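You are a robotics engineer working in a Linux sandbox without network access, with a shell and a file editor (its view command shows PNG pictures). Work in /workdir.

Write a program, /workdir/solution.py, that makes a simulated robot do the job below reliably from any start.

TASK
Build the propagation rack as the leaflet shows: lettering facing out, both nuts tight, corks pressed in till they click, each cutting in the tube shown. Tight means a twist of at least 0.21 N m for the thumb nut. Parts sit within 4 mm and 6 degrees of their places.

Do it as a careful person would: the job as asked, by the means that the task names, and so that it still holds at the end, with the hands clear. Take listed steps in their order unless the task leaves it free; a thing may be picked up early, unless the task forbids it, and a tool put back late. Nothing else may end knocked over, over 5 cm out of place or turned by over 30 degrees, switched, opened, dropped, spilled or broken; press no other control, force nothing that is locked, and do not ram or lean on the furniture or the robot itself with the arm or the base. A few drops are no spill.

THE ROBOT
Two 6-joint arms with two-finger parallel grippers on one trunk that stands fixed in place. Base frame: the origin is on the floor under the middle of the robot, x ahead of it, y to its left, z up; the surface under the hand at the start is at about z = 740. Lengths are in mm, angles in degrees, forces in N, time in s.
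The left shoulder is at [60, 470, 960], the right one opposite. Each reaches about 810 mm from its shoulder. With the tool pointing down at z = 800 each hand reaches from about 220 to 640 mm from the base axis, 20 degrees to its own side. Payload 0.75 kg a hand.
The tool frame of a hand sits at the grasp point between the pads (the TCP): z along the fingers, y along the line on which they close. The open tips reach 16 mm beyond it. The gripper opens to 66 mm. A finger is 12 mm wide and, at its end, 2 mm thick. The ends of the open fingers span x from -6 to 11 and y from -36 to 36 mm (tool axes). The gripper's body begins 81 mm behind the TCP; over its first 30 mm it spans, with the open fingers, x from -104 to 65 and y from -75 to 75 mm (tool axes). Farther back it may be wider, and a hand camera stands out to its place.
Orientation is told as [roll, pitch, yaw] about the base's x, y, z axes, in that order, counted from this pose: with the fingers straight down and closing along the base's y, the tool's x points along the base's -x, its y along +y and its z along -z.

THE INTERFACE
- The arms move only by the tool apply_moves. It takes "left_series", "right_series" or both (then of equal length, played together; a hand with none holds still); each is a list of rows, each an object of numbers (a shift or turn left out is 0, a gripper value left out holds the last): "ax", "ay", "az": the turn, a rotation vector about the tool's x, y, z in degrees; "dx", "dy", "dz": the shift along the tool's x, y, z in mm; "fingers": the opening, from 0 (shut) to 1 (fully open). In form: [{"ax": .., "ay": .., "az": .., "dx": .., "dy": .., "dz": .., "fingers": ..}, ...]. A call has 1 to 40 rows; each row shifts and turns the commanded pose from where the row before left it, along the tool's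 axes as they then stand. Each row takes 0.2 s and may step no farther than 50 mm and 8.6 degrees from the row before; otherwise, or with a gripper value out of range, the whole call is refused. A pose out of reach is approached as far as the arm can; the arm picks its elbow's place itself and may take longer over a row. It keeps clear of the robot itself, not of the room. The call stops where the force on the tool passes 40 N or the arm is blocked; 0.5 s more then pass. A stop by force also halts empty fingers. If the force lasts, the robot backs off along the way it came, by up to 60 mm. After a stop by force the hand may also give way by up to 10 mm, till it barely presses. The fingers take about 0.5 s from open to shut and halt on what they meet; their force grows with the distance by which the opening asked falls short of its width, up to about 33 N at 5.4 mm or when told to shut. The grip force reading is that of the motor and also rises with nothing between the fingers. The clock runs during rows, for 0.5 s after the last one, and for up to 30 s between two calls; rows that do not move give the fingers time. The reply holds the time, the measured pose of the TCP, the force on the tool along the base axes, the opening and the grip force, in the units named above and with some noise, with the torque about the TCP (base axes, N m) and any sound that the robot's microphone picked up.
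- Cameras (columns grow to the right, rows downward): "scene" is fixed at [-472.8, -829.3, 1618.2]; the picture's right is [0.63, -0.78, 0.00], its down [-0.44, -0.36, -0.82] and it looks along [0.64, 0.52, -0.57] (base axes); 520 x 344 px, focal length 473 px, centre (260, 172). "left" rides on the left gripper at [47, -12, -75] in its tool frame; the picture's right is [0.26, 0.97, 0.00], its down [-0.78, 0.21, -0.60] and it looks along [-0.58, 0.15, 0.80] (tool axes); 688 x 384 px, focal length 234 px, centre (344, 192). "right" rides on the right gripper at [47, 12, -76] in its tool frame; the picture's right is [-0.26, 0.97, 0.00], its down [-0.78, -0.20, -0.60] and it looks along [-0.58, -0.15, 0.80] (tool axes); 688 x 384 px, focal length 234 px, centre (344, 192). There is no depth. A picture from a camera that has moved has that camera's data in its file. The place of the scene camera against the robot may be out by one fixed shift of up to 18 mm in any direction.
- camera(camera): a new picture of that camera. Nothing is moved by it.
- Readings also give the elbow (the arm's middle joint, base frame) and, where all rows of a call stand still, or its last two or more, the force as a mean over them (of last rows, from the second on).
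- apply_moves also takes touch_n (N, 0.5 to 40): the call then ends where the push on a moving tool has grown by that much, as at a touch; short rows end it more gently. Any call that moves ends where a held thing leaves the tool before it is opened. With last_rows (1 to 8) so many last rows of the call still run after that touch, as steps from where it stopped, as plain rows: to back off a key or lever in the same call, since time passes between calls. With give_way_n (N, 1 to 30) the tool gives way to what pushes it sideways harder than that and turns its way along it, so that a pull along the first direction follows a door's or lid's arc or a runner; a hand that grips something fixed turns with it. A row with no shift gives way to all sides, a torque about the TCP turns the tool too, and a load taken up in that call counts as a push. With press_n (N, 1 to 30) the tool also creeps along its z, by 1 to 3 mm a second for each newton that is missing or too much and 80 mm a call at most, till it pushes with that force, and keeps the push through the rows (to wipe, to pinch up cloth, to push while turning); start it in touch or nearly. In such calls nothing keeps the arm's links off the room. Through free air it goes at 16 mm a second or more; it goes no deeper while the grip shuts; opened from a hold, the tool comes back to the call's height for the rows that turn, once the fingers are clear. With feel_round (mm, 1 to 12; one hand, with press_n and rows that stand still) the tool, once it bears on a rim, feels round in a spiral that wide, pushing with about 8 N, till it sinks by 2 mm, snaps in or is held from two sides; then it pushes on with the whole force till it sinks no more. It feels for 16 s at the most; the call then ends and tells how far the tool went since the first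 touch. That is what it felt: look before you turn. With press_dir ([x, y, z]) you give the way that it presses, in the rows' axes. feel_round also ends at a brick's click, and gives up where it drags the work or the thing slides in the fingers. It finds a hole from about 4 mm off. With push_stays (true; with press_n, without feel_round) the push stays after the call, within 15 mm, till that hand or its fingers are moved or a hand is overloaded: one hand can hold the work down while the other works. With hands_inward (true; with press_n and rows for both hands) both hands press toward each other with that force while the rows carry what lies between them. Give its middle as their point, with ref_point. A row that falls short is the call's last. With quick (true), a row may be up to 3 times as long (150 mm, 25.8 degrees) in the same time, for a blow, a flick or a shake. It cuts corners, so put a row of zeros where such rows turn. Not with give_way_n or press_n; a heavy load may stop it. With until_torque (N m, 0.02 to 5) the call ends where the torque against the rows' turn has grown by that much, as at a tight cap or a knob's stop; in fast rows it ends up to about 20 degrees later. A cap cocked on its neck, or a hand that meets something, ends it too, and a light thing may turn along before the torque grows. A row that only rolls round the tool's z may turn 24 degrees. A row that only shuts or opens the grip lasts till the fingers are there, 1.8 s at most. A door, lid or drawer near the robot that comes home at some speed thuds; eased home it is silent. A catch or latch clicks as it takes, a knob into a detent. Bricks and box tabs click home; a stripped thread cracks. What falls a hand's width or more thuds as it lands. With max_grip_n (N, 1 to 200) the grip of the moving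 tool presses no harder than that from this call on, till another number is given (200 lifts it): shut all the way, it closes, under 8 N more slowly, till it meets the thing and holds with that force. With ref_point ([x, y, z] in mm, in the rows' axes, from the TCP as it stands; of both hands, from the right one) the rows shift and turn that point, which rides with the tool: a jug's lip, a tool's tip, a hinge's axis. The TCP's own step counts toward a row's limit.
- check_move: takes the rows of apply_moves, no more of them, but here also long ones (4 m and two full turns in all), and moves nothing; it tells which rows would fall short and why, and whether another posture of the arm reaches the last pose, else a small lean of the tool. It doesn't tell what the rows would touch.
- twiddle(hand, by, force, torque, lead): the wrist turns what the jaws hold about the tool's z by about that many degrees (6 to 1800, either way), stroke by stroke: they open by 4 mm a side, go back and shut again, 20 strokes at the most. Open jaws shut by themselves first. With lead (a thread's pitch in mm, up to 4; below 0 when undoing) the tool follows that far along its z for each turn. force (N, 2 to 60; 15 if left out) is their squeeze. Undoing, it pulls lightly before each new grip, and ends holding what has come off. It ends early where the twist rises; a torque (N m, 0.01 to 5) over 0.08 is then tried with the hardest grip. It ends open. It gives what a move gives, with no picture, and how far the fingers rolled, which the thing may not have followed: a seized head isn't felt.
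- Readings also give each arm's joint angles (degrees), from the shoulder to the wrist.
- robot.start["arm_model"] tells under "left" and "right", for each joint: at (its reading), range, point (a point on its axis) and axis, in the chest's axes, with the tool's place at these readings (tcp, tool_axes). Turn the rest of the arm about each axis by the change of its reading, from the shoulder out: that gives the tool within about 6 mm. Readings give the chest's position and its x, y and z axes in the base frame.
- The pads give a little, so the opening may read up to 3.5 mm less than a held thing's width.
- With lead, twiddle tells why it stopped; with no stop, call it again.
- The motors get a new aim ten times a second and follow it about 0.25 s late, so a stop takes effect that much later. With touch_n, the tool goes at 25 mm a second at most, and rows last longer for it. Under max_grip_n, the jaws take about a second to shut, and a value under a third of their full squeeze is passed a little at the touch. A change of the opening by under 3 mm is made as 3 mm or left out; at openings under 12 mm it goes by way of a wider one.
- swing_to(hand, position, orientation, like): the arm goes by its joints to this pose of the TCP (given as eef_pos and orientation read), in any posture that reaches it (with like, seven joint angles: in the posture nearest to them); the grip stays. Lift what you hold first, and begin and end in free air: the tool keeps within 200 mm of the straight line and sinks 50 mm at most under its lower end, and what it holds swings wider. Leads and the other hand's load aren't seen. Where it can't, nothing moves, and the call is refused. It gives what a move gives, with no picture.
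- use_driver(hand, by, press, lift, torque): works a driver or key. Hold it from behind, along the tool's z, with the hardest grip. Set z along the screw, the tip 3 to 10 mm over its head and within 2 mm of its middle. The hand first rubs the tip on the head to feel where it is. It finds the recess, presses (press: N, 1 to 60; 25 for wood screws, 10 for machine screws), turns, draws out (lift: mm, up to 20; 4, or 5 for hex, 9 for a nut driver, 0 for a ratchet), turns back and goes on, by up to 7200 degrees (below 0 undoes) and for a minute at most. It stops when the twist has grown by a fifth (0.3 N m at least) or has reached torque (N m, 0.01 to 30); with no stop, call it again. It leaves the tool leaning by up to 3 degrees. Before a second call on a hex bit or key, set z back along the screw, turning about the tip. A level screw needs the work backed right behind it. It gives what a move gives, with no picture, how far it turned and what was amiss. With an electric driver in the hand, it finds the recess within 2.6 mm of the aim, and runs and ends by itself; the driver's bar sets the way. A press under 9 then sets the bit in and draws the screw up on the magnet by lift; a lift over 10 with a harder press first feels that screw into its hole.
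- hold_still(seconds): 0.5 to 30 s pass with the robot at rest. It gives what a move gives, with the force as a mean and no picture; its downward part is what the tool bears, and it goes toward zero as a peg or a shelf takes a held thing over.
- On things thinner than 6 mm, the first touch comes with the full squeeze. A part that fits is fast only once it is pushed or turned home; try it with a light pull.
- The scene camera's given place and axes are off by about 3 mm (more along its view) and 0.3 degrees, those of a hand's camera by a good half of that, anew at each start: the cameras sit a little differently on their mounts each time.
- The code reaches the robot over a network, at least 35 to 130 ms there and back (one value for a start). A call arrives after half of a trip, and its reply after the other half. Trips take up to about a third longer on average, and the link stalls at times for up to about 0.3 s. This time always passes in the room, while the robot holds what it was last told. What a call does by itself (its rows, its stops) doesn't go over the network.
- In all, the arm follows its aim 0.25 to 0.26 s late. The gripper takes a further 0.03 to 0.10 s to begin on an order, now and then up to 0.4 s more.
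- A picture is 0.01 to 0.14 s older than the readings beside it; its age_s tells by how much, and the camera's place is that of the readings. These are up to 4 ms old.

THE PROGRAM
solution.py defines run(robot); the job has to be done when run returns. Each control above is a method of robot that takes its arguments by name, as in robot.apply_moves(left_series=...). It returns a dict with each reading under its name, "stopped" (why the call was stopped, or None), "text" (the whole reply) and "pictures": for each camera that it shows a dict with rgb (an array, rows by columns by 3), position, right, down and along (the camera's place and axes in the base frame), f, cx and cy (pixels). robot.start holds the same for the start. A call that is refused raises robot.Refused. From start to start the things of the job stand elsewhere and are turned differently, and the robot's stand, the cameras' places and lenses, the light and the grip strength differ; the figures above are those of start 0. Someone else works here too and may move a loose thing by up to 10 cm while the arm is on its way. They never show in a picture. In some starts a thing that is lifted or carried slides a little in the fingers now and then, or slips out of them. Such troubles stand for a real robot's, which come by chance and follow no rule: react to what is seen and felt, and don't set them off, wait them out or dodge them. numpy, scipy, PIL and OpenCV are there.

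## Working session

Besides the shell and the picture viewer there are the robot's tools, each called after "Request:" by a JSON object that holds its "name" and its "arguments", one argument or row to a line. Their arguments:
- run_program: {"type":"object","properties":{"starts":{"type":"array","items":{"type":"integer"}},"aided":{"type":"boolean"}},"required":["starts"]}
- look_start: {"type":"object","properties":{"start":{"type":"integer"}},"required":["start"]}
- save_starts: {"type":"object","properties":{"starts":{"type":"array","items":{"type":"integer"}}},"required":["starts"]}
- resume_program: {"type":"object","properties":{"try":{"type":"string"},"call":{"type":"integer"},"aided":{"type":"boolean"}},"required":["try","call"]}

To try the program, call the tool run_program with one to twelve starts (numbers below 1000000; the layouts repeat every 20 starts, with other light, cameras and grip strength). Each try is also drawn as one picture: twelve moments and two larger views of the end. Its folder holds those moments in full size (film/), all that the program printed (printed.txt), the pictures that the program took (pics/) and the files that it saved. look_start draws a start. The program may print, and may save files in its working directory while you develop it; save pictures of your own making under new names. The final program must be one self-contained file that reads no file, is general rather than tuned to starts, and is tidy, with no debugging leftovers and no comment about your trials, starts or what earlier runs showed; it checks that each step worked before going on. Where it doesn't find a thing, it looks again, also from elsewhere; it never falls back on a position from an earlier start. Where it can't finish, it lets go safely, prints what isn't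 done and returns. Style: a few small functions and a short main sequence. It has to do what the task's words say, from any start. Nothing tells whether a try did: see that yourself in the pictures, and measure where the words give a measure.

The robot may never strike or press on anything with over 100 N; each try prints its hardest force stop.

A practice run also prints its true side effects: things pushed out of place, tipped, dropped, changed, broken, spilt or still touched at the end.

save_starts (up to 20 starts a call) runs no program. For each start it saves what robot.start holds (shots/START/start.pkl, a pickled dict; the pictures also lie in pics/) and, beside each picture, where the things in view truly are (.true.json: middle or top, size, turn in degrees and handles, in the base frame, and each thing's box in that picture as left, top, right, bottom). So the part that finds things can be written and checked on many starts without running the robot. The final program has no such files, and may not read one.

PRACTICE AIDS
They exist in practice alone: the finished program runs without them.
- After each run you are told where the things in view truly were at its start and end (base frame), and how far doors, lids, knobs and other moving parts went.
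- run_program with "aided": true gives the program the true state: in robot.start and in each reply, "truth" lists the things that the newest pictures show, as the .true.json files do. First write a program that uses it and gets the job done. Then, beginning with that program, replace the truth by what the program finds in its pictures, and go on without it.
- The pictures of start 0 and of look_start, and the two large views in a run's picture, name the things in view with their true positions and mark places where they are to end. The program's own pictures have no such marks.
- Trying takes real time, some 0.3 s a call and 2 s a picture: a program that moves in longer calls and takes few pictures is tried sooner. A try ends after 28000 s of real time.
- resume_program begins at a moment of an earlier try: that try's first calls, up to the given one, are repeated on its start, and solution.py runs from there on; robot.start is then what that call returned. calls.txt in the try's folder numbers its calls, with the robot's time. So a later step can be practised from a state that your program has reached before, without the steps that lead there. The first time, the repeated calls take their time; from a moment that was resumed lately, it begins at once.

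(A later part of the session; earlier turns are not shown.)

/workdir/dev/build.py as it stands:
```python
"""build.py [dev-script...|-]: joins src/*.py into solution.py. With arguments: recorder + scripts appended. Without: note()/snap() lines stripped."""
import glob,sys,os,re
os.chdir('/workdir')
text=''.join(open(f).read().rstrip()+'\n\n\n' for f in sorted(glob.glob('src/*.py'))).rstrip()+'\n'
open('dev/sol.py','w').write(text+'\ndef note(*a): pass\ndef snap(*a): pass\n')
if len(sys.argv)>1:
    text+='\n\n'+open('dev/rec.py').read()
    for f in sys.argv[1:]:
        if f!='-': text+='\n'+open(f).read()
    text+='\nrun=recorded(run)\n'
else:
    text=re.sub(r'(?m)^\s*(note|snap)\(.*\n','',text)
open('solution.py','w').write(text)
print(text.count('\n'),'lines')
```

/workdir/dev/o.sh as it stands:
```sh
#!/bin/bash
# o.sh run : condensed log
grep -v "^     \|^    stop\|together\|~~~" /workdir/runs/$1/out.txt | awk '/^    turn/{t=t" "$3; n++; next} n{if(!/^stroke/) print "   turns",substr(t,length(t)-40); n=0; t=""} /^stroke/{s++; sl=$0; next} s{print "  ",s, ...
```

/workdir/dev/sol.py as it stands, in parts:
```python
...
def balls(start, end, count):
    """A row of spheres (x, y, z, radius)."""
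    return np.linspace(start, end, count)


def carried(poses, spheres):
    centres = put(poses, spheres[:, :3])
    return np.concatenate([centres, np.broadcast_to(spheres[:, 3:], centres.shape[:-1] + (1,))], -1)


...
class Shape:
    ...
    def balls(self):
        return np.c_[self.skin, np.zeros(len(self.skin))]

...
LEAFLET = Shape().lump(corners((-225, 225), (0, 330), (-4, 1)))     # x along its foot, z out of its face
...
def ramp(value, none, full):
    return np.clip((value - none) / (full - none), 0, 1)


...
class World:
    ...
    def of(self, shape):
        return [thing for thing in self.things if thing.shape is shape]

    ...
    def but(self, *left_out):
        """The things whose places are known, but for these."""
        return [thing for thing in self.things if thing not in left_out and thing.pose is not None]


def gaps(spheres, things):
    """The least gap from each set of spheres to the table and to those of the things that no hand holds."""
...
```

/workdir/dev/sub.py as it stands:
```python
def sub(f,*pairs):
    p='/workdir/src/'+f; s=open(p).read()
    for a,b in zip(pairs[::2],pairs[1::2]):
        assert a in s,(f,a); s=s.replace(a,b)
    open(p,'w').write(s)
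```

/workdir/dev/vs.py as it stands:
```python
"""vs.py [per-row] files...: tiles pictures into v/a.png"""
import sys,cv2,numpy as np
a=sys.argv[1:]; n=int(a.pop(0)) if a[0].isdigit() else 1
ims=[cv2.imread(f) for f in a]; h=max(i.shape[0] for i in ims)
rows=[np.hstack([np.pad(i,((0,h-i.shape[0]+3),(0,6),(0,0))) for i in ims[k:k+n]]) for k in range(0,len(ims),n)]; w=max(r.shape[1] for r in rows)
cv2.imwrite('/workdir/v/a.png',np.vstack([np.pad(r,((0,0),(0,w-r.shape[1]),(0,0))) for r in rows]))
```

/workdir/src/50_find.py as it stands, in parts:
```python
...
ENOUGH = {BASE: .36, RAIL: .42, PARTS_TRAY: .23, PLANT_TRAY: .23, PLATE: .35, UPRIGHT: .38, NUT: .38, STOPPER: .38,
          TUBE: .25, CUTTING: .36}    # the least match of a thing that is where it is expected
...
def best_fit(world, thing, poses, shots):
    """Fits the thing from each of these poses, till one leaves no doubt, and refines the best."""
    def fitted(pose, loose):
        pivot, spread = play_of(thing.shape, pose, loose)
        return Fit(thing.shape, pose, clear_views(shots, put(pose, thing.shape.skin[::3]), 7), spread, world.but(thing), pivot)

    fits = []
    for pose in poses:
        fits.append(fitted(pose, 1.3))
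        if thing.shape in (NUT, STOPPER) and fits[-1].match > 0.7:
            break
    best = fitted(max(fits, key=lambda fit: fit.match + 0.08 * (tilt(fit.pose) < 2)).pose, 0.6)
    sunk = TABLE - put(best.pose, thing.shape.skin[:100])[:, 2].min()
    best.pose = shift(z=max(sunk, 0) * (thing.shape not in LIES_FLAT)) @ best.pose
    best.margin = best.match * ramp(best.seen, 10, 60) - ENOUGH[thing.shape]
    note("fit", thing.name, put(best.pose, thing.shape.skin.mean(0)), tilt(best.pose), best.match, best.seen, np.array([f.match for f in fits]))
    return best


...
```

View /workdir/v/a.png

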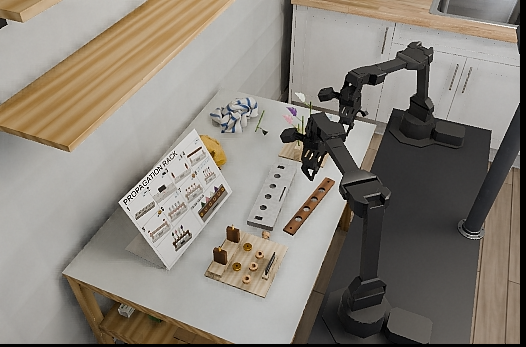

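```bash
cd /workdir/dev; export OMP_NUM_THREADS=1 OPENBLAS_NUM_THREADS=1; sed -i "s/a\[1\]=='upright' and print(.*$/None/" t_f4.py; python3 t_f4.py
```

```text
[([628.0, 415.0, 757.0], 79, 161.0), ([545.0, 305.0, 798.0], 0, -90.0)]
[-55.32 -10.74 132.54]
[143.31  55.09  28.57]
```

View /workdir/v/a.png

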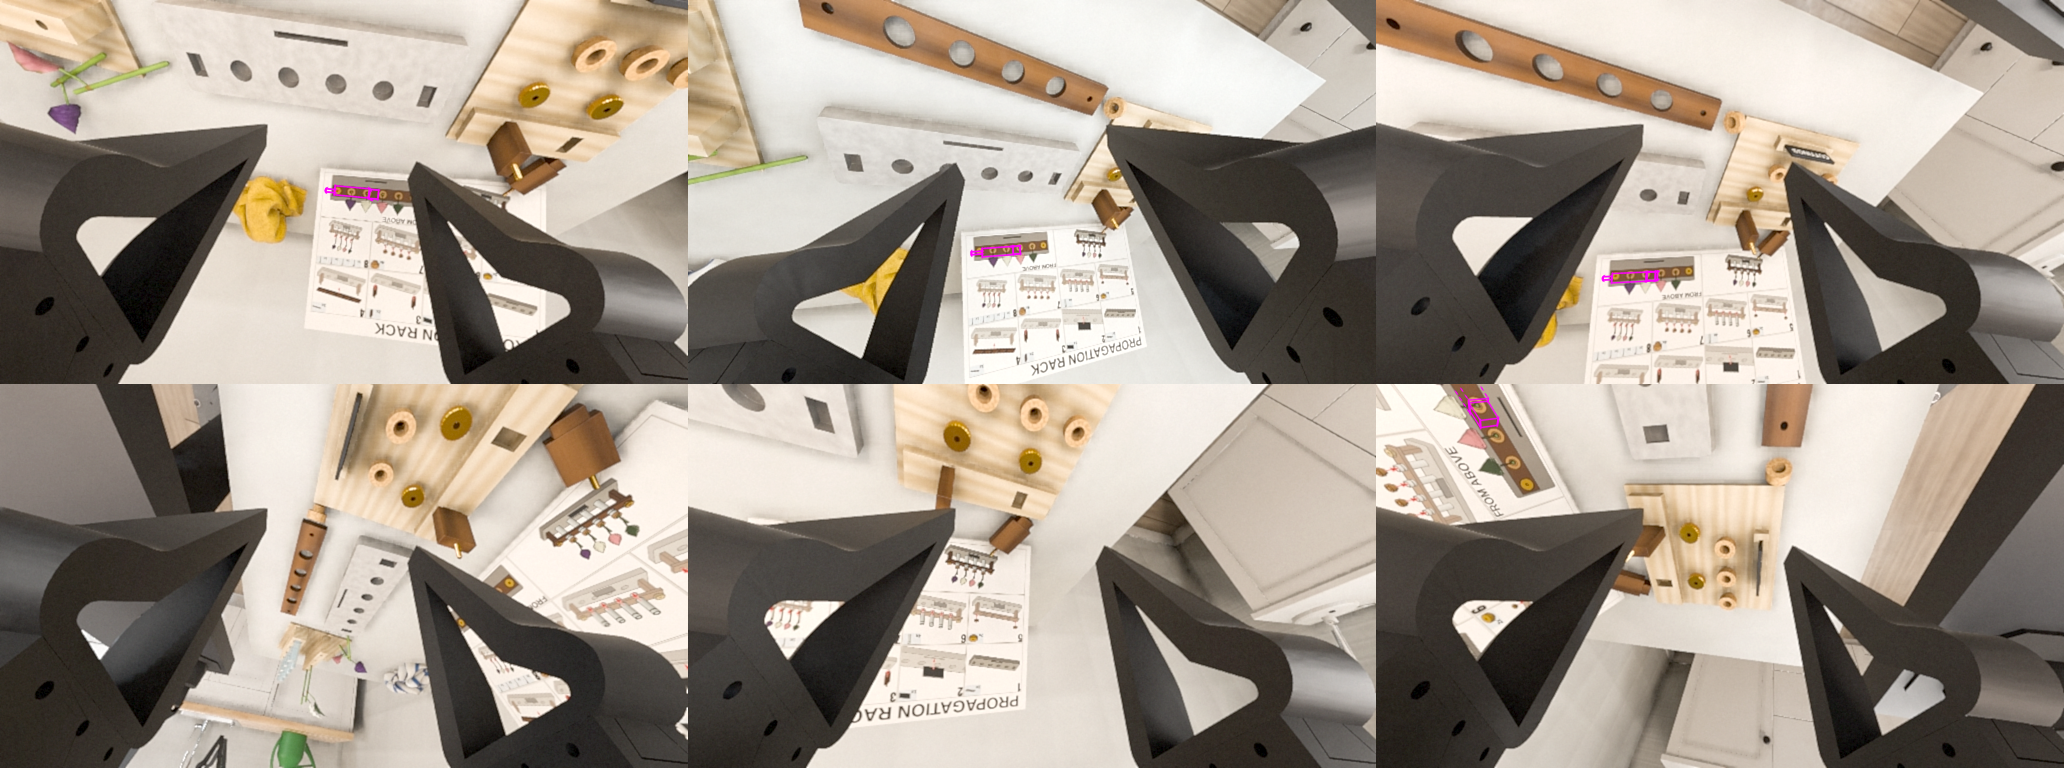

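```bash
cd /workdir/dev; export OMP_NUM_THREADS=1 OPENBLAS_NUM_THREADS=1; cat > /tmp/e5.py <<'E'
from sub import sub
sub('50_find.py','''    best.margin = best.match * ramp(best.seen, 10, 60) - ENOUGH[thing.shape]
''','''    rests = gaps(carried(best.pose, thing.shape.balls()), world.but(thing, *world.of(LEAFLET))) < 9
    best.margin = best.match * ramp(best.seen, 10, 60) * rests - ENOUGH[thing.shape]
''')
E
PYTHONPATH=. python3 /tmp/e5.py; cd ..; python3 dev/build.py -; cd dev; (python3 t_find.py 0 1 2 3 4 5 6 7 8 9 > /tmp/f1.txt 2>&1 & python3 t_find.py 10 11 12 13 14 15 16 17 18 19 > /tmp/f2.txt 2>&1; wait); cat /tmp/f1.txt /tmp/f2.txt | grep -v "missing \[\]" | cut -c1-150
```

```text
2044 lines
   false nut [ 794. -122.  804.] tilt 74 mg 0.02 seen 127 [0.35 0.32 0.28]
   weak  cork [342. 170. 759.] tilt 0 mg 0.13 seen 298 [0.52 0.51 0.3 ]
   OFF tube [ 402. -224.  807.] d 4.5 tilt 2 0
   OFF tube [ 395. -279.  805.] d 3.1 tilt 1 0
   OFF tube [ 379. -389.  807.] d 3.0 tilt 1 0
   OFF cork [369. 231. 754.] d 215.6 tilt 58 0
   leaves [0.85 0.37 0.96 0.77] [0.04 0.01 0.1  0.66]
   OFF cork [364. 127. 755.] d 211.0 tilt 90 0
   OFF tube [ 304. -495.  804.] d 3.6 tilt 2 0
   OFF cork [440. 135. 754.] d 147.1 tilt 64 0
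   OFF white cutting [ 432. -493.  773.] d 49.4 tilt 89 90
   weak  purple cutting [ 424. -513.  747.] tilt 89 mg 0.15 seen 107 [0.52]
   OFF nut [487. 309. 757.] d 1.2 tilt 10 0
   OFF upright [637. 466. 748.] d 7.0 tilt 90 90
   OFF cork [442. 437. 760.] d 7.0 tilt 0 0
   OFF cork [441. 382. 760.] d 5.6 tilt 0 0
   OFF cork [264.  83. 751.] d 195.6 tilt 180 0
```

Request:
{"name": "run_program", "arguments": {
  "starts": [101,102,104,105,108,109,111,114,116,119]
}}

```text
start 101: the program ran to its end; ended at 1516 s after 798 calls; force stops 0; side effects: none; picture: runs/034_start101/film.png
truly, at the start (base frame, mm): rack base middle [444.0, -90.0, 753.0], turned -90.0 degrees; rack rail middle [320.0, -103.0, 746.0], turned -91.0 degrees; name plate middle [335.0, 255.0, 770.0], turned -90.0 degrees; rack upright middle [495.0, 305.0, 798.0], turned -90.0 degrees; rack upright middle [495.0, 205.0, 798.0], turned -90.0 degrees; rooting tube middle [370.0, -316.0, 804.0], turned -90.0 degrees; green cutting middle [351.0, -282.0, 786.0], turned 156.0 degrees; rooting tube middle [370.0, -372.0, 804.0], turned -90.0 degrees; pink cutting middle [490.0, -316.0, 845.0], turned -90.0 degrees; rooting tube middle [370.0, -428.0, 804.0], turned -90.0 degrees; white cutting middle [490.0, -484.0, 845.0], turned -90.0 degrees; rooting tube middle [370.0, -484.0, 804.0], turned -90.0 degrees; purple cutting middle [490.0, -372.0, 845.0], turned -90.0 degrees; thumb nut middle [438.0, 300.0, 757.0], turned -90.0 degrees; thumb nut middle [438.0, 210.0, 757.0], turned -90.0 degrees; bored cork middle [385.0, 336.0, 760.0], turned -90.0 degrees
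truly, at the end (base frame, mm): rack base middle [444.0, -90.0, 753.0], turned -90.0 degrees; rack rail middle [457.0, -90.0, 833.0], turned -90.0 degrees; name plate middle [409.0, -91.0, 772.0], turned -90.0 degrees; rack upright middle [456.0, 55.0, 800.0], turned -92.0 degrees; rack upright middle [457.0, -235.0, 800.0], turned 89.0 degrees; rooting tube middle [370.0, -316.0, 804.0], turned -90.0 degrees; green cutting middle [351.0, -281.0, 786.0], turned 157.0 degrees; rooting tube middle [370.0, -372.0, 804.0], turned -90.0 degrees; pink cutting middle [490.0, -316.0, 845.0], turned -90.0 degrees; rooting tube middle [370.0, -428.0, 804.0], turned -90.0 degrees; white cutting middle [490.0, -484.0, 845.0], turned -90.0 degrees; rooting tube middle [370.0, -484.0, 804.0], turned -90.0 degrees; purple cutting middle [490.0, -372.0, 845.0], turned -90.0 degrees; thumb nut middle [456.0, 55.0, 847.0], turned -15.0 degrees; thumb nut middle [457.0, -235.0, 852.0], turned 44.0 degrees; bored cork middle [386.0, 227.0, 760.0], turned -90.0 degrees
Stopped, as the thumb nut is not where it was. Not done: thumb nut, tube, tube, tube, tube, cork, cork, cork, cork, green cutting, pink cutting, white cutting, purple cutting.

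start 102: the program ran to its end; ended at 1827 s after 988 calls; force stops 0; side effects: none; picture: runs/034_start102/film.png
truly, at the start (base frame, mm): rack base middle [522.0, 26.0, 753.0], turned -111.0 degrees; rack rail middle [355.0, 28.0, 746.0], turned -85.0 degrees; name plate middle [385.0, 355.0, 770.0], turned -90.0 degrees; rack upright middle [545.0, 405.0, 798.0], turned -90.0 degrees; rack upright middle [545.0, 305.0, 798.0], turned -90.0 degrees; rooting tube middle [420.0, -216.0, 804.0], turned -90.0 degrees; green cutting middle [540.0, -328.0, 845.0], turned -90.0 degrees; rooting tube middle [420.0, -272.0, 804.0], turned -90.0 degrees; pink cutting middle [540.0, -216.0, 845.0], turned -90.0 degrees; rooting tube middle [420.0, -328.0, 804.0], turned -90.0 degrees; white cutting middle [540.0, -384.0, 845.0], turned -90.0 degrees; rooting tube middle [420.0, -384.0, 804.0], turned -90.0 degrees; purple cutting middle [269.0, -284.0, 742.0], turned 27.0 degrees; thumb nut middle [488.0, 400.0, 757.0], turned -90.0 degrees; thumb nut middle [488.0, 310.0, 757.0], turned -90.0 degrees; bored cork middle [435.0, 436.0, 760.0], turned -90.0 degrees
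truly, at the end (base frame, mm): rack base middle [522.0, 26.0, 753.0], turned -112.0 degrees; rack rail middle [534.0, 23.0, 833.0], turned -111.0 degrees; name plate middle [489.0, 40.0, 772.0], turned -111.0 degrees; rack upright middle [480.0, -113.0, 800.0], turned -113.0 degrees; rooting tube middle [249.0, -466.0, 795.0], turned 127.0 degrees; green cutting middle [540.0, -328.0, 845.0], turned -90.0 degrees; rooting tube middle [420.0, -272.0, 804.0], turned -90.0 degrees; pink cutting middle [539.0, -216.0, 845.0], turned -90.0 degrees; rooting tube middle [420.0, -328.0, 804.0], turned -90.0 degrees; white cutting middle [540.0, -384.0, 845.0], turned -90.0 degrees; rooting tube middle [420.0, -384.0, 804.0], turned -90.0 degrees; purple cutting middle [269.0, -284.0, 742.0], turned 27.0 degrees; thumb nut middle [480.0, -113.0, 847.0], turned 145.0 degrees; bored cork middle [436.0, 436.0, 760.0], turned -90.0 degrees; bored cork middle [436.0, 382.0, 760.0], turned -90.0 degrees; bored cork middle [436.0, 328.0, 760.0], turned -90.0 degrees
Stopped, as the right arm finds no clear way. Not done: tube, tube, tube, tube, cork, cork, cork, cork, green cutting, pink cutting, white cutting, purple cutting.

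start 104: the program ran to its end; ended at 1709 s after 893 calls; force stops 0; side effects: none; picture: runs/034_start104/film.png
truly, at the start (base frame, mm): rack base middle [501.0, 39.0, 753.0], turned -88.0 degrees; rack rail middle [361.0, 38.0, 746.0], turned -93.0 degrees; name plate middle [385.0, 355.0, 770.0], turned -90.0 degrees; rack upright middle [628.0, 415.0, 757.0], turned 161.0 degrees; rack upright middle [545.0, 305.0, 798.0], turned -90.0 degrees; rooting tube middle [399.0, -222.0, 804.0], turned -97.0 degrees; green cutting middle [505.0, -348.0, 845.0], turned -97.0 degrees; rooting tube middle [393.0, -278.0, 804.0], turned -97.0 degrees; pink cutting middle [535.0, -267.0, 750.0], turned 173.0 degrees; rooting tube middle [386.0, -334.0, 804.0], turned -97.0 degrees; white cutting middle [498.0, -404.0, 845.0], turned -97.0 degrees; rooting tube middle [379.0, -389.0, 804.0], turned -97.0 degrees; purple cutting middle [603.0, -310.0, 766.0], turned 36.0 degrees; thumb nut middle [488.0, 400.0, 757.0], turned -90.0 degrees; thumb nut middle [488.0, 310.0, 757.0], turned -90.0 degrees; bored cork middle [435.0, 436.0, 760.0], turned -90.0 degrees
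truly, at the end (base frame, mm): rack base middle [501.0, 39.0, 753.0], turned -88.0 degrees; rack rail middle [512.0, 38.0, 833.0], turned -88.0 degrees; name plate middle [465.0, 38.0, 772.0], turned -88.0 degrees; rack upright middle [508.0, 184.0, 800.0], turned 90.0 degrees; rack upright middle [517.0, -106.0, 800.0], turned -90.0 degrees; rooting tube middle [399.0, -222.0, 804.0], turned -97.0 degrees; green cutting middle [505.0, -348.0, 845.0], turned -97.0 degrees; rooting tube middle [393.0, -278.0, 804.0], turned -97.0 degrees; pink cutting middle [535.0, -267.0, 750.0], turned 173.0 degrees; rooting tube middle [386.0, -334.0, 804.0], turned -97.0 degrees; white cutting middle [498.0, -404.0, 845.0], turned -97.0 degrees; rooting tube middle [379.0, -389.0, 804.0], turned -97.0 degrees; purple cutting middle [603.0, -310.0, 765.0], turned 36.0 degrees; thumb nut middle [508.0, 184.0, 847.0], turned -176.0 degrees; thumb nut middle [517.0, -106.0, 850.0], turned -61.0 degrees; bored cork middle [436.0, 436.0, 760.0], turned -90.0 degrees
Stopped, as the thumb nut is not where it was. Not done: thumb nut, tube, tube, tube, tube, cork, cork, cork, cork, green cutting, pink cutting, white cutting, purple cutting.

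start 105: the program ran to its end; ended at 480 s after 264 calls; force stops 0; side effects: none; picture: runs/034_start105/film.png
truly, at the start (base frame, mm): rack base middle [423.0, -73.0, 753.0], turned -84.0 degrees; rack rail middle [259.0, -100.0, 746.0], turned -86.0 degrees; name plate middle [285.0, 255.0, 770.0], turned -90.0 degrees; rack upright middle [445.0, 305.0, 798.0], turned -90.0 degrees; rack upright middle [445.0, 205.0, 798.0], turned -90.0 degrees; rooting tube middle [315.0, -318.0, 804.0], turned -89.0 degrees; green cutting middle [437.0, -426.0, 845.0], turned -89.0 degrees; rooting tube middle [316.0, -374.0, 804.0], turned -89.0 degrees; pink cutting middle [434.0, -314.0, 845.0], turned -89.0 degrees; rooting tube middle [318.0, -430.0, 804.0], turned -89.0 degrees; white cutting middle [439.0, -482.0, 845.0], turned -89.0 degrees; rooting tube middle [319.0, -486.0, 804.0], turned -89.0 degrees; purple cutting middle [436.0, -370.0, 845.0], turned -89.0 degrees; thumb nut middle [388.0, 300.0, 757.0], turned -90.0 degrees; thumb nut middle [384.0, 376.0, 750.0], turned 176.0 degrees; bored cork middle [335.0, 336.0, 760.0], turned -90.0 degrees
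truly, at the end (base frame, mm): rack base middle [423.0, -73.0, 753.0], turned -84.0 degrees; rack rail middle [259.0, -100.0, 746.0], turned -86.0 degrees; name plate middle [285.0, 255.0, 770.0], turned -90.0 degrees; rack upright middle [445.0, 305.0, 798.0], turned -90.0 degrees; rack upright middle [445.0, 205.0, 798.0], turned -90.0 degrees; rooting tube middle [315.0, -318.0, 804.0], turned -89.0 degrees; green cutting middle [437.0, -426.0, 845.0], turned -89.0 degrees; rooting tube middle [316.0, -374.0, 804.0], turned -89.0 degrees; pink cutting middle [434.0, -314.0, 845.0], turned -89.0 degrees; rooting tube middle [318.0, -430.0, 804.0], turned -89.0 degrees; white cutting middle [439.0, -482.0, 845.0], turned -89.0 degrees; rooting tube middle [319.0, -486.0, 804.0], turned -89.0 degrees; purple cutting middle [436.0, -370.0, 845.0], turned -89.0 degrees; thumb nut middle [388.0, 300.0, 757.0], turned -90.0 degrees; thumb nut middle [384.0, 376.0, 750.0], turned 176.0 degrees; bored cork middle [335.0, 336.0, 760.0], turned -90.0 degrees
Stopped, as the cork is nowhere to be seen. Not done: all steps.

start 108: the program ran to its end; ended at 1600 s after 833 calls; force stops 0; side effects: none; picture: runs/034_start108/film.png
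truly, at the start (base frame, mm): rack base middle [401.0, -56.0, 753.0], turned -93.0 degrees; rack rail middle [260.0, -56.0, 746.0], turned -87.0 degrees; name plate middle [285.0, 255.0, 770.0], turned -90.0 degrees; rack upright middle [445.0, 305.0, 798.0], turned -90.0 degrees; rack upright middle [445.0, 205.0, 798.0], turned -90.0 degrees; rooting tube middle [280.0, -332.0, 804.0], turned -81.0 degrees; green cutting middle [415.0, -424.0, 845.0], turned -81.0 degrees; rooting tube middle [288.0, -387.0, 804.0], turned -81.0 degrees; pink cutting middle [425.0, -269.0, 742.0], turned 100.0 degrees; rooting tube middle [297.0, -442.0, 804.0], turned -81.0 degrees; white cutting middle [463.0, -540.0, 759.0], turned 156.0 degrees; rooting tube middle [305.0, -498.0, 804.0], turned -81.0 degrees; purple cutting middle [490.0, -403.0, 763.0], turned -73.0 degrees; thumb nut middle [388.0, 300.0, 757.0], turned -90.0 degrees; thumb nut middle [388.0, 210.0, 757.0], turned -90.0 degrees; bored cork middle [335.0, 336.0, 760.0], turned -90.0 degrees
truly, at the end (base frame, mm): rack base middle [401.0, -56.0, 753.0], turned -93.0 degrees; rack rail middle [414.0, -57.0, 833.0], turned -93.0 degrees; name plate middle [365.0, -54.0, 772.0], turned -94.0 degrees; rack upright middle [421.0, 88.0, 800.0], turned -95.0 degrees; rack upright middle [405.0, -201.0, 800.0], turned -95.0 degrees; rooting tube middle [280.0, -332.0, 804.0], turned -81.0 degrees; green cutting middle [415.0, -424.0, 845.0], turned -81.0 degrees; rooting tube middle [288.0, -387.0, 804.0], turned -81.0 degrees; pink cutting middle [425.0, -269.0, 742.0], turned 100.0 degrees; rooting tube middle [297.0, -442.0, 804.0], turned -81.0 degrees; white cutting middle [463.0, -540.0, 759.0],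 turned 156.0 degrees; rooting tube middle [305.0, -498.0, 804.0], turned -81.0 degrees; purple cutting middle [490.0, -403.0, 763.0], turned -73.0 degrees; thumb nut middle [421.0, 88.0, 847.0], turned -90.0 degrees; thumb nut middle [405.0, -201.0, 851.0], turned -78.0 degrees; bored cork middle [335.0, 335.0, 760.0], turned -90.0 degrees
Stopped, as the thumb nut is not where it was. Not done: thumb nut, tube, tube, tube, tube, cork, cork, cork, cork, green cutting, pink cutting, white cutting, purple cutting.

start 109: the program ran to its end; ended at 3275 s after 1811 calls; force stops 0; side effects: none; picture: runs/034_start109/film.png
truly, at the start (base frame, mm): rack base middle [477.0, -24.0, 753.0], turned -97.0 degrees; rack rail middle [351.0, 4.0, 746.0], turned 90.0 degrees; name plate middle [335.0, 305.0, 770.0], turned -90.0 degrees; rack upright middle [593.0, 393.0, 766.0], turned 92.0 degrees; rack upright middle [495.0, 255.0, 798.0], turned -90.0 degrees; rooting tube middle [370.0, -266.0, 804.0], turned -90.0 degrees; green cutting middle [301.0, -288.0, 759.0], turned 144.0 degrees; rooting tube middle [370.0, -322.0, 804.0], turned -90.0 degrees; pink cutting middle [490.0, -266.0, 845.0], turned -90.0 degrees; rooting tube middle [370.0, -378.0, 804.0], turned -90.0 degrees; white cutting middle [490.0, -434.0, 845.0], turned -90.0 degrees; rooting tube middle [370.0, -434.0, 804.0], turned -90.0 degrees; purple cutting middle [490.0, -322.0, 845.0], turned -90.0 degrees; thumb nut middle [438.0, 350.0, 757.0], turned -90.0 degrees; thumb nut middle [438.0, 260.0, 757.0], turned -90.0 degrees; bored cork middle [385.0, 386.0, 760.0], turned -90.0 degrees
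truly, at the end (base frame, mm): rack base middle [477.0, -24.0, 753.0], turned -97.0 degrees; rack rail middle [489.0, -26.0, 833.0], turned 83.0 degrees; name plate middle [441.0, -21.0, 772.0], turned -97.0 degrees; rack upright middle [506.0, 118.0, 800.0], turned 81.0 degrees; rack upright middle [471.0, -170.0, 800.0], turned -99.0 degrees; rooting tube middle [501.0, 64.0, 806.0], turned -3.0 degrees; green cutting middle [538.0, 59.0, 851.0], turned -98.0 degrees; rooting tube middle [494.0, 4.0, 806.0], turned 19.0 degrees; pink cutting middle [531.0, 4.0, 852.0], turned -89.0 degrees; rooting tube middle [487.0, -55.0, 806.0], turned -128.0 degrees; white cutting middle [523.0, -62.0, 851.0], turned -100.0 degrees; rooting tube middle [479.0, -116.0, 806.0], turned -129.0 degrees; purple cutting middle [516.0, -121.0, 851.0], turned -100.0 degrees; thumb nut middle [506.0, 118.0, 847.0], turned 87.0 degrees; thumb nut middle [471.0, -170.0, 847.0], turned -154.0 degrees; bored cork middle [502.0, 64.0, 862.0], turned 146.0 degrees
  ~~~~~~~~~~~^^^^^^^^^^^^^^
  File "solution.py", line 1302, in look_closer
    identify(world, [thing], shots)
    ~~~~~~~~^^^^^^^^^^^^^^^^^^^^^^^
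  File "solution.py", line 1272, in identify
    tell_leaves_apart(world)
    ~~~~~~~~~~~~~~~~~^^^^^^^
  File "solution.py", line 1225, in tell_leaves_apart
    dealt = [(cuttings[i].pose, cuttings[i].colours, cuttings[i].margin) for i in linear_sum_assignment(suits, True)[1]]
                                                                                  ~~~~~~~~~~~~~~~~~~~~~^^^^^^^^^^^^^
ValueError: expected a matrix (2-D array), got a 1 array

start 111: the program ran to its end; ended at 1637 s after 859 calls; force stops 0; side effects: none; picture: runs/034_start111/film.png
truly, at the start (base frame, mm): rack base middle [521.0, -65.0, 753.0], turned 92.0 degrees; rack rail middle [369.0, -79.0, 746.0], turned -94.0 degrees; name plate middle [385.0, 255.0, 770.0], turned -90.0 degrees; rack upright middle [545.0, 305.0, 798.0], turned -90.0 degrees; rack upright middle [545.0, 205.0, 798.0], turned -90.0 degrees; rooting tube middle [411.0, -328.0, 804.0], turned -91.0 degrees; green cutting middle [357.0, -367.0, 765.0], turned -35.0 degrees; rooting tube middle [410.0, -384.0, 804.0], turned -91.0 degrees; pink cutting middle [530.0, -330.0, 845.0], turned -91.0 degrees; rooting tube middle [409.0, -440.0, 804.0], turned -91.0 degrees; white cutting middle [528.0, -498.0, 845.0], turned -91.0 degrees; rooting tube middle [409.0, -496.0, 804.0], turned -91.0 degrees; purple cutting middle [530.0, -386.0, 845.0], turned -91.0 degrees; thumb nut middle [482.0, 267.0, 757.0], turned 91.0 degrees; thumb nut middle [488.0, 210.0, 757.0], turned -90.0 degrees; bored cork middle [435.0, 336.0, 760.0], turned -90.0 degrees
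truly, at the end (base frame, mm): rack base middle [521.0, -65.0, 753.0], turned 92.0 degrees; rack rail middle [509.0, -65.0, 833.0], turned -88.0 degrees; name plate middle [557.0, -63.0, 772.0], turned 91.0 degrees; rack upright middle [505.0, 79.0, 800.0], turned -90.0 degrees; rack upright middle [513.0, -210.0, 800.0], turned -90.0 degrees; rooting tube middle [411.0, -328.0, 804.0], turned -91.0 degrees; green cutting middle [357.0, -367.0, 765.0], turned -35.0 degrees; rooting tube middle [410.0, -384.0, 804.0], turned -91.0 degrees; pink cutting middle [530.0, -330.0, 845.0], turned -91.0 degrees; rooting tube middle [409.0, -440.0, 804.0], turned -91.0 degrees; white cutting middle [528.0, -498.0, 845.0], turned -91.0 degrees; rooting tube middle [409.0, -496.0, 804.0], turned -91.0 degrees; purple cutting middle [530.0, -386.0, 845.0], turned -91.0 degrees; thumb nut middle [505.0, 79.0, 847.0], turned 75.0 degrees; thumb nut middle [513.0, -210.0, 852.0], turned -17.0 degrees; bored cork middle [440.0, 135.0, 753.0], turned 127.0 degrees
Stopped, as the thumb nut is not where it was. Not done: thumb nut, tube, tube, tube, tube, cork, cork, cork, cork, purple cutting, white cutting, pink cutting, green cutting.

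start 114: the program ran to its end; ended at 1509 s after 815 calls; force stops 0; side effects: none; picture: runs/034_start114/film.png
truly, at the start (base frame, mm): rack base middle [502.0, 33.0, 753.0], turned -86.0 degrees; rack rail middle [353.0, 22.0, 746.0], turned -101.0 degrees; name plate middle [385.0, 355.0, 770.0], turned -90.0 degrees; rack upright middle [545.0, 405.0, 798.0], turned -90.0 degrees; rack upright middle [545.0, 305.0, 798.0], turned -90.0 degrees; rooting tube middle [411.0, -231.0, 804.0], turned -89.0 degrees; green cutting middle [704.0, -386.0, 759.0], turned -171.0 degrees; rooting tube middle [413.0, -287.0, 804.0], turned -89.0 degrees; pink cutting middle [531.0, -228.0, 845.0], turned -89.0 degrees; rooting tube middle [414.0, -343.0, 804.0], turned -89.0 degrees; white cutting middle [535.0, -396.0, 845.0], turned -89.0 degrees; rooting tube middle [416.0, -399.0, 804.0], turned -89.0 degrees; purple cutting middle [532.0, -284.0, 845.0], turned -89.0 degrees; thumb nut middle [488.0, 400.0, 757.0], turned -90.0 degrees; thumb nut middle [488.0, 310.0, 757.0], turned -90.0 degrees; bored cork middle [435.0, 436.0, 760.0], turned -90.0 degrees
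truly, at the end (base frame, mm): rack base middle [502.0, 33.0, 753.0], turned -86.0 degrees; rack rail middle [516.0, 37.0, 841.0], turned -85.0 degrees; name plate middle [466.0, 30.0, 772.0], turned -86.0 degrees; rack upright middle [502.0, 180.0, 801.0], turned -87.0 degrees; rack upright middle [527.0, -107.0, 816.0], turned 47.0 degrees; rooting tube middle [411.0, -231.0, 804.0], turned -89.0 degrees; green cutting middle [704.0, -386.0, 759.0], turned -171.0 degrees; pink cutting middle [531.0, -228.0, 845.0], turned -89.0 degrees; rooting tube middle [414.0, -343.0, 804.0], turned -89.0 degrees; white cutting middle [535.0, -396.0, 845.0], turned -89.0 degrees; rooting tube middle [416.0, -399.0, 804.0], turned -89.0 degrees; purple cutting middle [532.0, -284.0, 845.0], turned -89.0 degrees; thumb nut middle [502.0, 183.0, 847.0], turned -81.0 degrees; thumb nut middle [528.0, -106.0, 865.0], turned 133.0 degrees; bored cork middle [438.0, 436.0, 760.0], turned -90.0 degrees; bored cork middle [438.0, 382.0, 760.0], turned -90.0 degrees
Stopped, as the thumb nut is nowhere to be seen. Not done: thumb nut, tube, tube, tube, tube, cork, cork, cork, cork, green cutting, pink cutting, white cutting, purple cutting.

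start 116: the program ran to its end; ended at 1409 s after 753 calls; force stops 2, the hardest at 40 N; side effects: none; picture: runs/034_start116/film.png
truly, at the start (base frame, mm): rack base middle [466.0, -122.0, 753.0], turned -107.0 degrees; rack rail middle [309.0, -129.0, 746.0], turned -91.0 degrees; name plate middle [335.0, 205.0, 770.0], turned -90.0 degrees; rack upright middle [495.0, 255.0, 798.0], turned -90.0 degrees; rack upright middle [495.0, 155.0, 798.0], turned -90.0 degrees; rooting tube middle [351.0, -370.0, 804.0], turned -92.0 degrees; green cutting middle [466.0, -487.0, 845.0], turned -92.0 degrees; rooting tube middle [349.0, -426.0, 804.0], turned -92.0 degrees; pink cutting middle [471.0, -375.0, 845.0], turned -92.0 degrees; rooting tube middle [346.0, -482.0, 804.0], turned -92.0 degrees; white cutting middle [463.0, -543.0, 845.0], turned -92.0 degrees; rooting tube middle [344.0, -538.0, 804.0], turned -92.0 degrees; purple cutting middle [468.0, -431.0, 845.0], turned -92.0 degrees; thumb nut middle [431.0, 224.0, 757.0], turned -87.0 degrees; thumb nut middle [438.0, 160.0, 757.0], turned -90.0 degrees; bored cork middle [385.0, 286.0, 760.0], turned -90.0 degrees
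truly, at the end (base frame, mm): rack base middle [466.0, -122.0, 753.0], turned -107.0 degrees; rack rail middle [475.0, -132.0, 841.0], turned -107.0 degrees; name plate middle [432.0, -111.0, 772.0], turned -106.0 degrees; rack upright middle [520.0, 11.0, 815.0], turned -121.0 degrees; rack upright middle [433.0, -267.0, 801.0], turned 73.0 degrees; rooting tube middle [351.0, -370.0, 804.0], turned -92.0 degrees; green cutting middle [466.0, -487.0, 845.0], turned -92.0 degrees; rooting tube middle [349.0, -426.0, 804.0], turned -92.0 degrees; pink cutting middle [471.0, -375.0, 845.0], turned -92.0 degrees; rooting tube middle [346.0, -482.0, 804.0], turned -92.0 degrees; white cutting middle [463.0, -543.0, 845.0], turned -92.0 degrees; rooting tube middle [344.0, -538.0, 804.0], turned -92.0 degrees; purple cutting middle [468.0, -431.0, 845.0], turned -92.0 degrees; thumb nut middle [517.0, 5.0, 862.0], turned 178.0 degrees; bored cork middle [385.0, 286.0, 760.0], turned -90.0 degrees; bored cork middle [342.0, 118.0, 760.0], turned 2.0 degrees
Stopped, as the thumb nut is nowhere to be seen. Not done: thumb nut, thumb nut, tube, tube, tube, tube, cork, cork, cork, cork, green cutting, pink cutting, white cutting, purple cutting.

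start 119: the program ran to its end; ended at 2213 s after 1057 calls; force stops 1, the hardest at 40 N; side effects: none; picture: runs/034_start119/film.png
truly, at the start (base frame, mm): rack base middle [451.0, -181.0, 753.0], turned -80.0 degrees; rack rail middle [304.0, -193.0, 746.0], turned -91.0 degrees; name plate middle [335.0, 155.0, 770.0], turned -90.0 degrees; rack upright middle [597.0, 191.0, 748.0], turned -147.0 degrees; rack upright middle [495.0, 105.0, 798.0], turned -90.0 degrees; rooting tube middle [370.0, -416.0, 804.0], turned -90.0 degrees; green cutting middle [490.0, -528.0, 845.0], turned -90.0 degrees; rooting tube middle [370.0, -472.0, 804.0], turned -90.0 degrees; pink cutting middle [490.0, -416.0, 845.0], turned -90.0 degrees; rooting tube middle [370.0, -528.0, 804.0], turned -90.0 degrees; white cutting middle [490.0, -584.0, 845.0], turned -90.0 degrees; rooting tube middle [370.0, -584.0, 804.0], turned -90.0 degrees; purple cutting middle [490.0, -472.0, 845.0], turned -90.0 degrees; thumb nut middle [437.0, 164.0, 757.0], turned -73.0 degrees; thumb nut middle [439.0, 234.0, 757.0], turned 99.0 degrees; bored cork middle [385.0, 236.0, 760.0], turned -90.0 degrees
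truly, at the end (base frame, mm): rack base middle [451.0, -181.0, 753.0], turned -80.0 degrees; rack rail middle [463.0, -178.0, 835.0], turned -80.0 degrees; name plate middle [416.0, -187.0, 772.0], turned -80.0 degrees; rack upright middle [439.0, -36.0, 801.0], turned 98.0 degrees; rack upright middle [487.0, -321.0, 804.0], turned -82.0 degrees; rooting tube middle [418.0, -390.0, 804.0], turned -92.0 degrees; green cutting middle [513.0, -520.0, 845.0], turned -96.0 degrees; rooting tube middle [407.0, -445.0, 804.0], turned -100.0 degrees; pink cutting middle [535.0, -418.0, 845.0], turned -110.0 degrees; rooting tube middle [395.0, -499.0, 804.0], turned -98.0 degrees; white cutting middle [502.0, -576.0, 845.0], turned -100.0 degrees; rooting tube middle [385.0, -555.0, 804.0], turned -106.0 degrees; purple cutting middle [525.0, -465.0, 845.0], turned -98.0 degrees; thumb nut middle [487.0, -321.0, 851.0], turned 61.0 degrees; thumb nut middle [439.0, -35.0, 847.0], turned 6.0 degrees; bored cork middle [385.0, 236.0, 760.0], turned -90.0 degrees
Stopped, as there is no room to turn the nut. Not done: thumb nut, tube, tube, tube, tube, cork, cork, cork, cork, green cutting, pink cutting, white cutting, purple cutting.
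```

```bash
cd /workdir; sort -k2 -n /tmp/mon.txt | tail -2; for s in 101 104 108 111; do echo == $s; dev/o.sh 034_start$s 170 | grep -v "^fit" | awk '/STEP thumb/{n++} n>=2{print}' | head -24; done
```

```text
07:41:00 2002 0.80 21
07:38:30 2156 0.45 21
== 101
STEP thumb nut state 6 call 513 t 914
  plan thumb nut inf 3.59
take thumb nut left lean 0.57 width 30.0
  shut [0.63 1.03 0.43 0.19 1.18 0.25] 29.0
  slid? [-0.01 -0.    0.07 -0.03 -0.57 -0.  ] 0.63
  down [ 0.09  1.73  0.45 -0.3  -1.36  0.02]
  plan thumb nut 1.72 inf
take thumb nut right lean 1.38 width 30.0
  shut [ 0.33  0.71 -0.03 -0.8   0.01 -0.18] 28.4
  worked -2.03 0
   turns  0.11
  on rack thumb nut [ 0.32  0.36 -0.99 -0.06  0.03 -6.3 ]
  on rack thumb nut [ 0.35  0.18 -1.39 -0.11 -0.12 -6.29]
   turns  0.09 0.14 0.17
   1 strokes, last stroke 192 lean 12.0 height 4.6 28.4
  on rack thumb nut [ 0.17  0.08 -2.21 -0.08 -0.24 -6.29]
   turns  0.18 0.13
   1 strokes, last stroke 112 lean 0.0 height 3.79 28.6
  on rack thumb nut [ 0.25  0.11 -2.51 -0.12 -0.23 -6.29]
TROUBLE thumb nut the thumb nut is not where it was
  on rack thumb nut [ 0.56  0.32 -2.93 -0.23 -0.21 -6.29]
TROUBLE thumb nut the thumb nut is not where it was
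  on rack thumb nut [ 0.43  0.23 -2.65 -0.31 -0.16 -6.29]
TROUBLE thumb nut the thumb nut is not where it was
== 104
STEP thumb nut state 6 call 545 t 1033
  plan thumb nut 7.82 3.91
take thumb nut left lean 0.48 width 30.0
  shut [ 1.95  0.93  2.18 -0.52  0.41 -0.25] 28.9
  slid? [-0.95  0.08  1.67  0.06 -2.02 -0.01] 0.59
  down [-0.02 -1.1  -0.66 -0.25  0.2   0.05]
  plan thumb nut 2.18 inf
take thumb nut right lean 9.75 width 30.0
  shut [-0.32 -0.11 -0.09  0.7   0.15 -0.1 ] 28.5
  slid? [ 0.09 -0.08 -0.14 -0.16 -0.12  0.03] 0.61
  worked 0.35 2
   turns  0.15
  on rack thumb nut [ 0.29 -0.74 -0.27 -0.11 -0.2  -5.65]
  on rack thumb nut [ 0.24 -0.34 -1.09 -0.39 -0.12 -5.64]
TROUBLE thumb nut the thumb nut is not where it was
  on rack thumb nut [ 0.72 -0.28 -1.87 -0.41 -0.08 -5.64]
TROUBLE thumb nut the thumb nut is not where it was
  on rack thumb nut [ 0.51 -0.25 -2.34 -0.31 -0.15 -5.64]
TROUBLE thumb nut the thumb nut is not where it was
  on rack thumb nut [ 0.58 -0.09 -1.92 -0.23 -0.22 -5.64]
TROUBLE thumb nut the thumb nut is not where it was
  on rack thumb nut [ 0.37 -0.43 -2.34 -0.2  -0.22 -5.64]
TROUBLE thumb nut the thumb nut is not where it was
  on rack thumb nut [ 0.43  0.03 -2.07 -0.17 -0.26 -5.64]
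== 108
STEP thumb nut state 6 call 544 t 998
  plan thumb nut 8.33 3.68
take thumb nut left lean 0.51 width 30.0
  shut [-0.17  1.16  1.46 -1.07 -0.02 -0.27] 28.4
  down [-0.36  0.4   0.4  -0.67 -0.36  0.26]
  plan thumb nut 1.72 inf
take thumb nut right lean 0.75 width 30.0
  shut [ 0.74 -1.1  -0.65  0.23  0.59  0.27] 29.1
  slid? [-0.38  0.15  0.28 -0.24 -0.55 -0.01] 0.5
  worked -0.36 0
   turns  0.17
  on rack thumb nut [-0.4   0.18 -0.57 -0.22 -0.07  5.06]
  on rack thumb nut [-0.38  0.22 -0.94 -0.2  -0.04  5.05]
TROUBLE thumb nut the thumb nut is not where it was
  on rack thumb nut [-1.04  1.15  0.04 -0.08  0.04  5.05]
TROUBLE thumb nut the thumb nut is not where it was
  on rack thumb nut [-0.98  0.67 -0.31 -0.1   0.05  5.05]
TROUBLE thumb nut the thumb nut is not where it was
  on rack thumb nut [-0.84  0.73 -0.03 -0.11  0.15  5.05]
   turns  0.13 0.14 0.14 0.11 0.15
   1 strokes, last stroke 328 lean 0.0 height 5.97 28.2
  on rack thumb nut [-0.75  0.73 -1.12 -0.09  0.18  5.06]
TROUBLE thumb nut the thumb nut is not where it was
  on rack thumb nut [ 0.31  1.32 -0.98  0.07 -0.02  3.72]
== 111
STEP thumb nut state 6 call 582 t 1074
  plan thumb nut inf 3.71
take thumb nut left lean 0.23 width 30.0
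  shut [ 0.92  0.96  1.95  0.3   0.4  -0.29] 29.0
  slid? [-1.88  0.28  1.66 -0.    2.63 -0.01] 0.65
  down [ 0.    1.94 -0.85  1.52 -0.05  0.02]
  plan thumb nut 2.07 inf
take thumb nut right lean 9.27 width 30.0
  shut [-0.91  0.08  1.2  -0.38 -0.53  0.06] 29.0
  worked 0.12 0
   turns  0.2
  on rack thumb nut [ 0.87 -0.26 -0.92  0.03  0.3   5.22]
  on rack thumb nut [ 0.87 -0.19 -0.97  0.13  0.48  5.22]
TROUBLE thumb nut the thumb nut is not where it was
  on rack thumb nut [ 0.9  -0.16 -0.81  0.12  0.54  5.22]
TROUBLE thumb nut the thumb nut is not where it was
  on rack thumb nut [ 0.75 -0.02 -1.06  0.05  0.52  5.22]
TROUBLE thumb nut the thumb nut is not where it was
  on rack thumb nut [ 0.97 -0.29 -0.86  0.08  0.41  5.22]
TROUBLE thumb nut the thumb nut is not where it was
  on rack thumb nut [ 0.74 -0.25 -1.13 -0.02  0.37  5.22]
TROUBLE thumb nut the thumb nut is not where it was
  on rack thumb nut [ 0.66 -0.39 -0.94 -0.11  0.36  5.22]
TROUBLE thumb nut the thumb nut is not where it was
```

```bash
cd /workdir; for s in 101 104 108 111; do grep -a -B8 -m1 "TROUBLE thumb" runs/034_start$s/out.txt | cut -c1-140| tail -5; done; python3 dev/vs.py 4 $(for s in 101 104 108 111; do ls runs/034_start$s/snap/*amiss* | head -4; done)
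```

```text
     rail [ 0.01  0.05  0.01 -0.01  0.05 -0.01]
     upright [-0.04  0.   -0.    0.01 -0.02 -0.02]
     thumb nut [0.01 0.   0.02 0.   0.   0.  ] [ 0.53  0.24  0.21 -0.04]
  on rack thumb nut [ 0.25  0.11 -2.51 -0.12 -0.23 -6.29]
TROUBLE thumb nut the thumb nut is not where it was
     rail [ 0.07 -0.14  0.    0.03 -0.05  0.02]
     upright [ 0.09 -0.13  0.01  0.09  0.04 -0.04]
     thumb nut [ 0.    0.12 -0.81 -0.04  0.    0.01] [ 0.35  0.39  0.23 -0.01]
  on rack thumb nut [ 0.24 -0.34 -1.09 -0.39 -0.12 -5.64]
TROUBLE thumb nut the thumb nut is not where it was
    stop 10 [ 2.42 -0.94  1.87] 0.06
    stop 4 [-0.4   0.37 -0.85] 0.08
    stop 0 [-0.92  0.56 -1.65] 0.08
  shut [ 0.01  0.14  1.65 -0.67  0.85 -0.12] 29.0
TROUBLE thumb nut the left arm was stopped: stopped in row 11 (left hand): the held thing left the tool; the commanded pose is now the measu
     rail [ 0.01 -0.13  0.01  0.01 -0.03  0.  ]
     upright [ 0.02  0.03 -0.   -0.02  0.01 -0.01]
     thumb nut [ 0.03  0.02 -0.04 -0.01  0.01 -0.  ] [ 0.19  0.24  0.17 -0.06]
  on rack thumb nut [ 0.87 -0.19 -0.97  0.13  0.48  5.22]
TROUBLE thumb nut the thumb nut is not where it was
```

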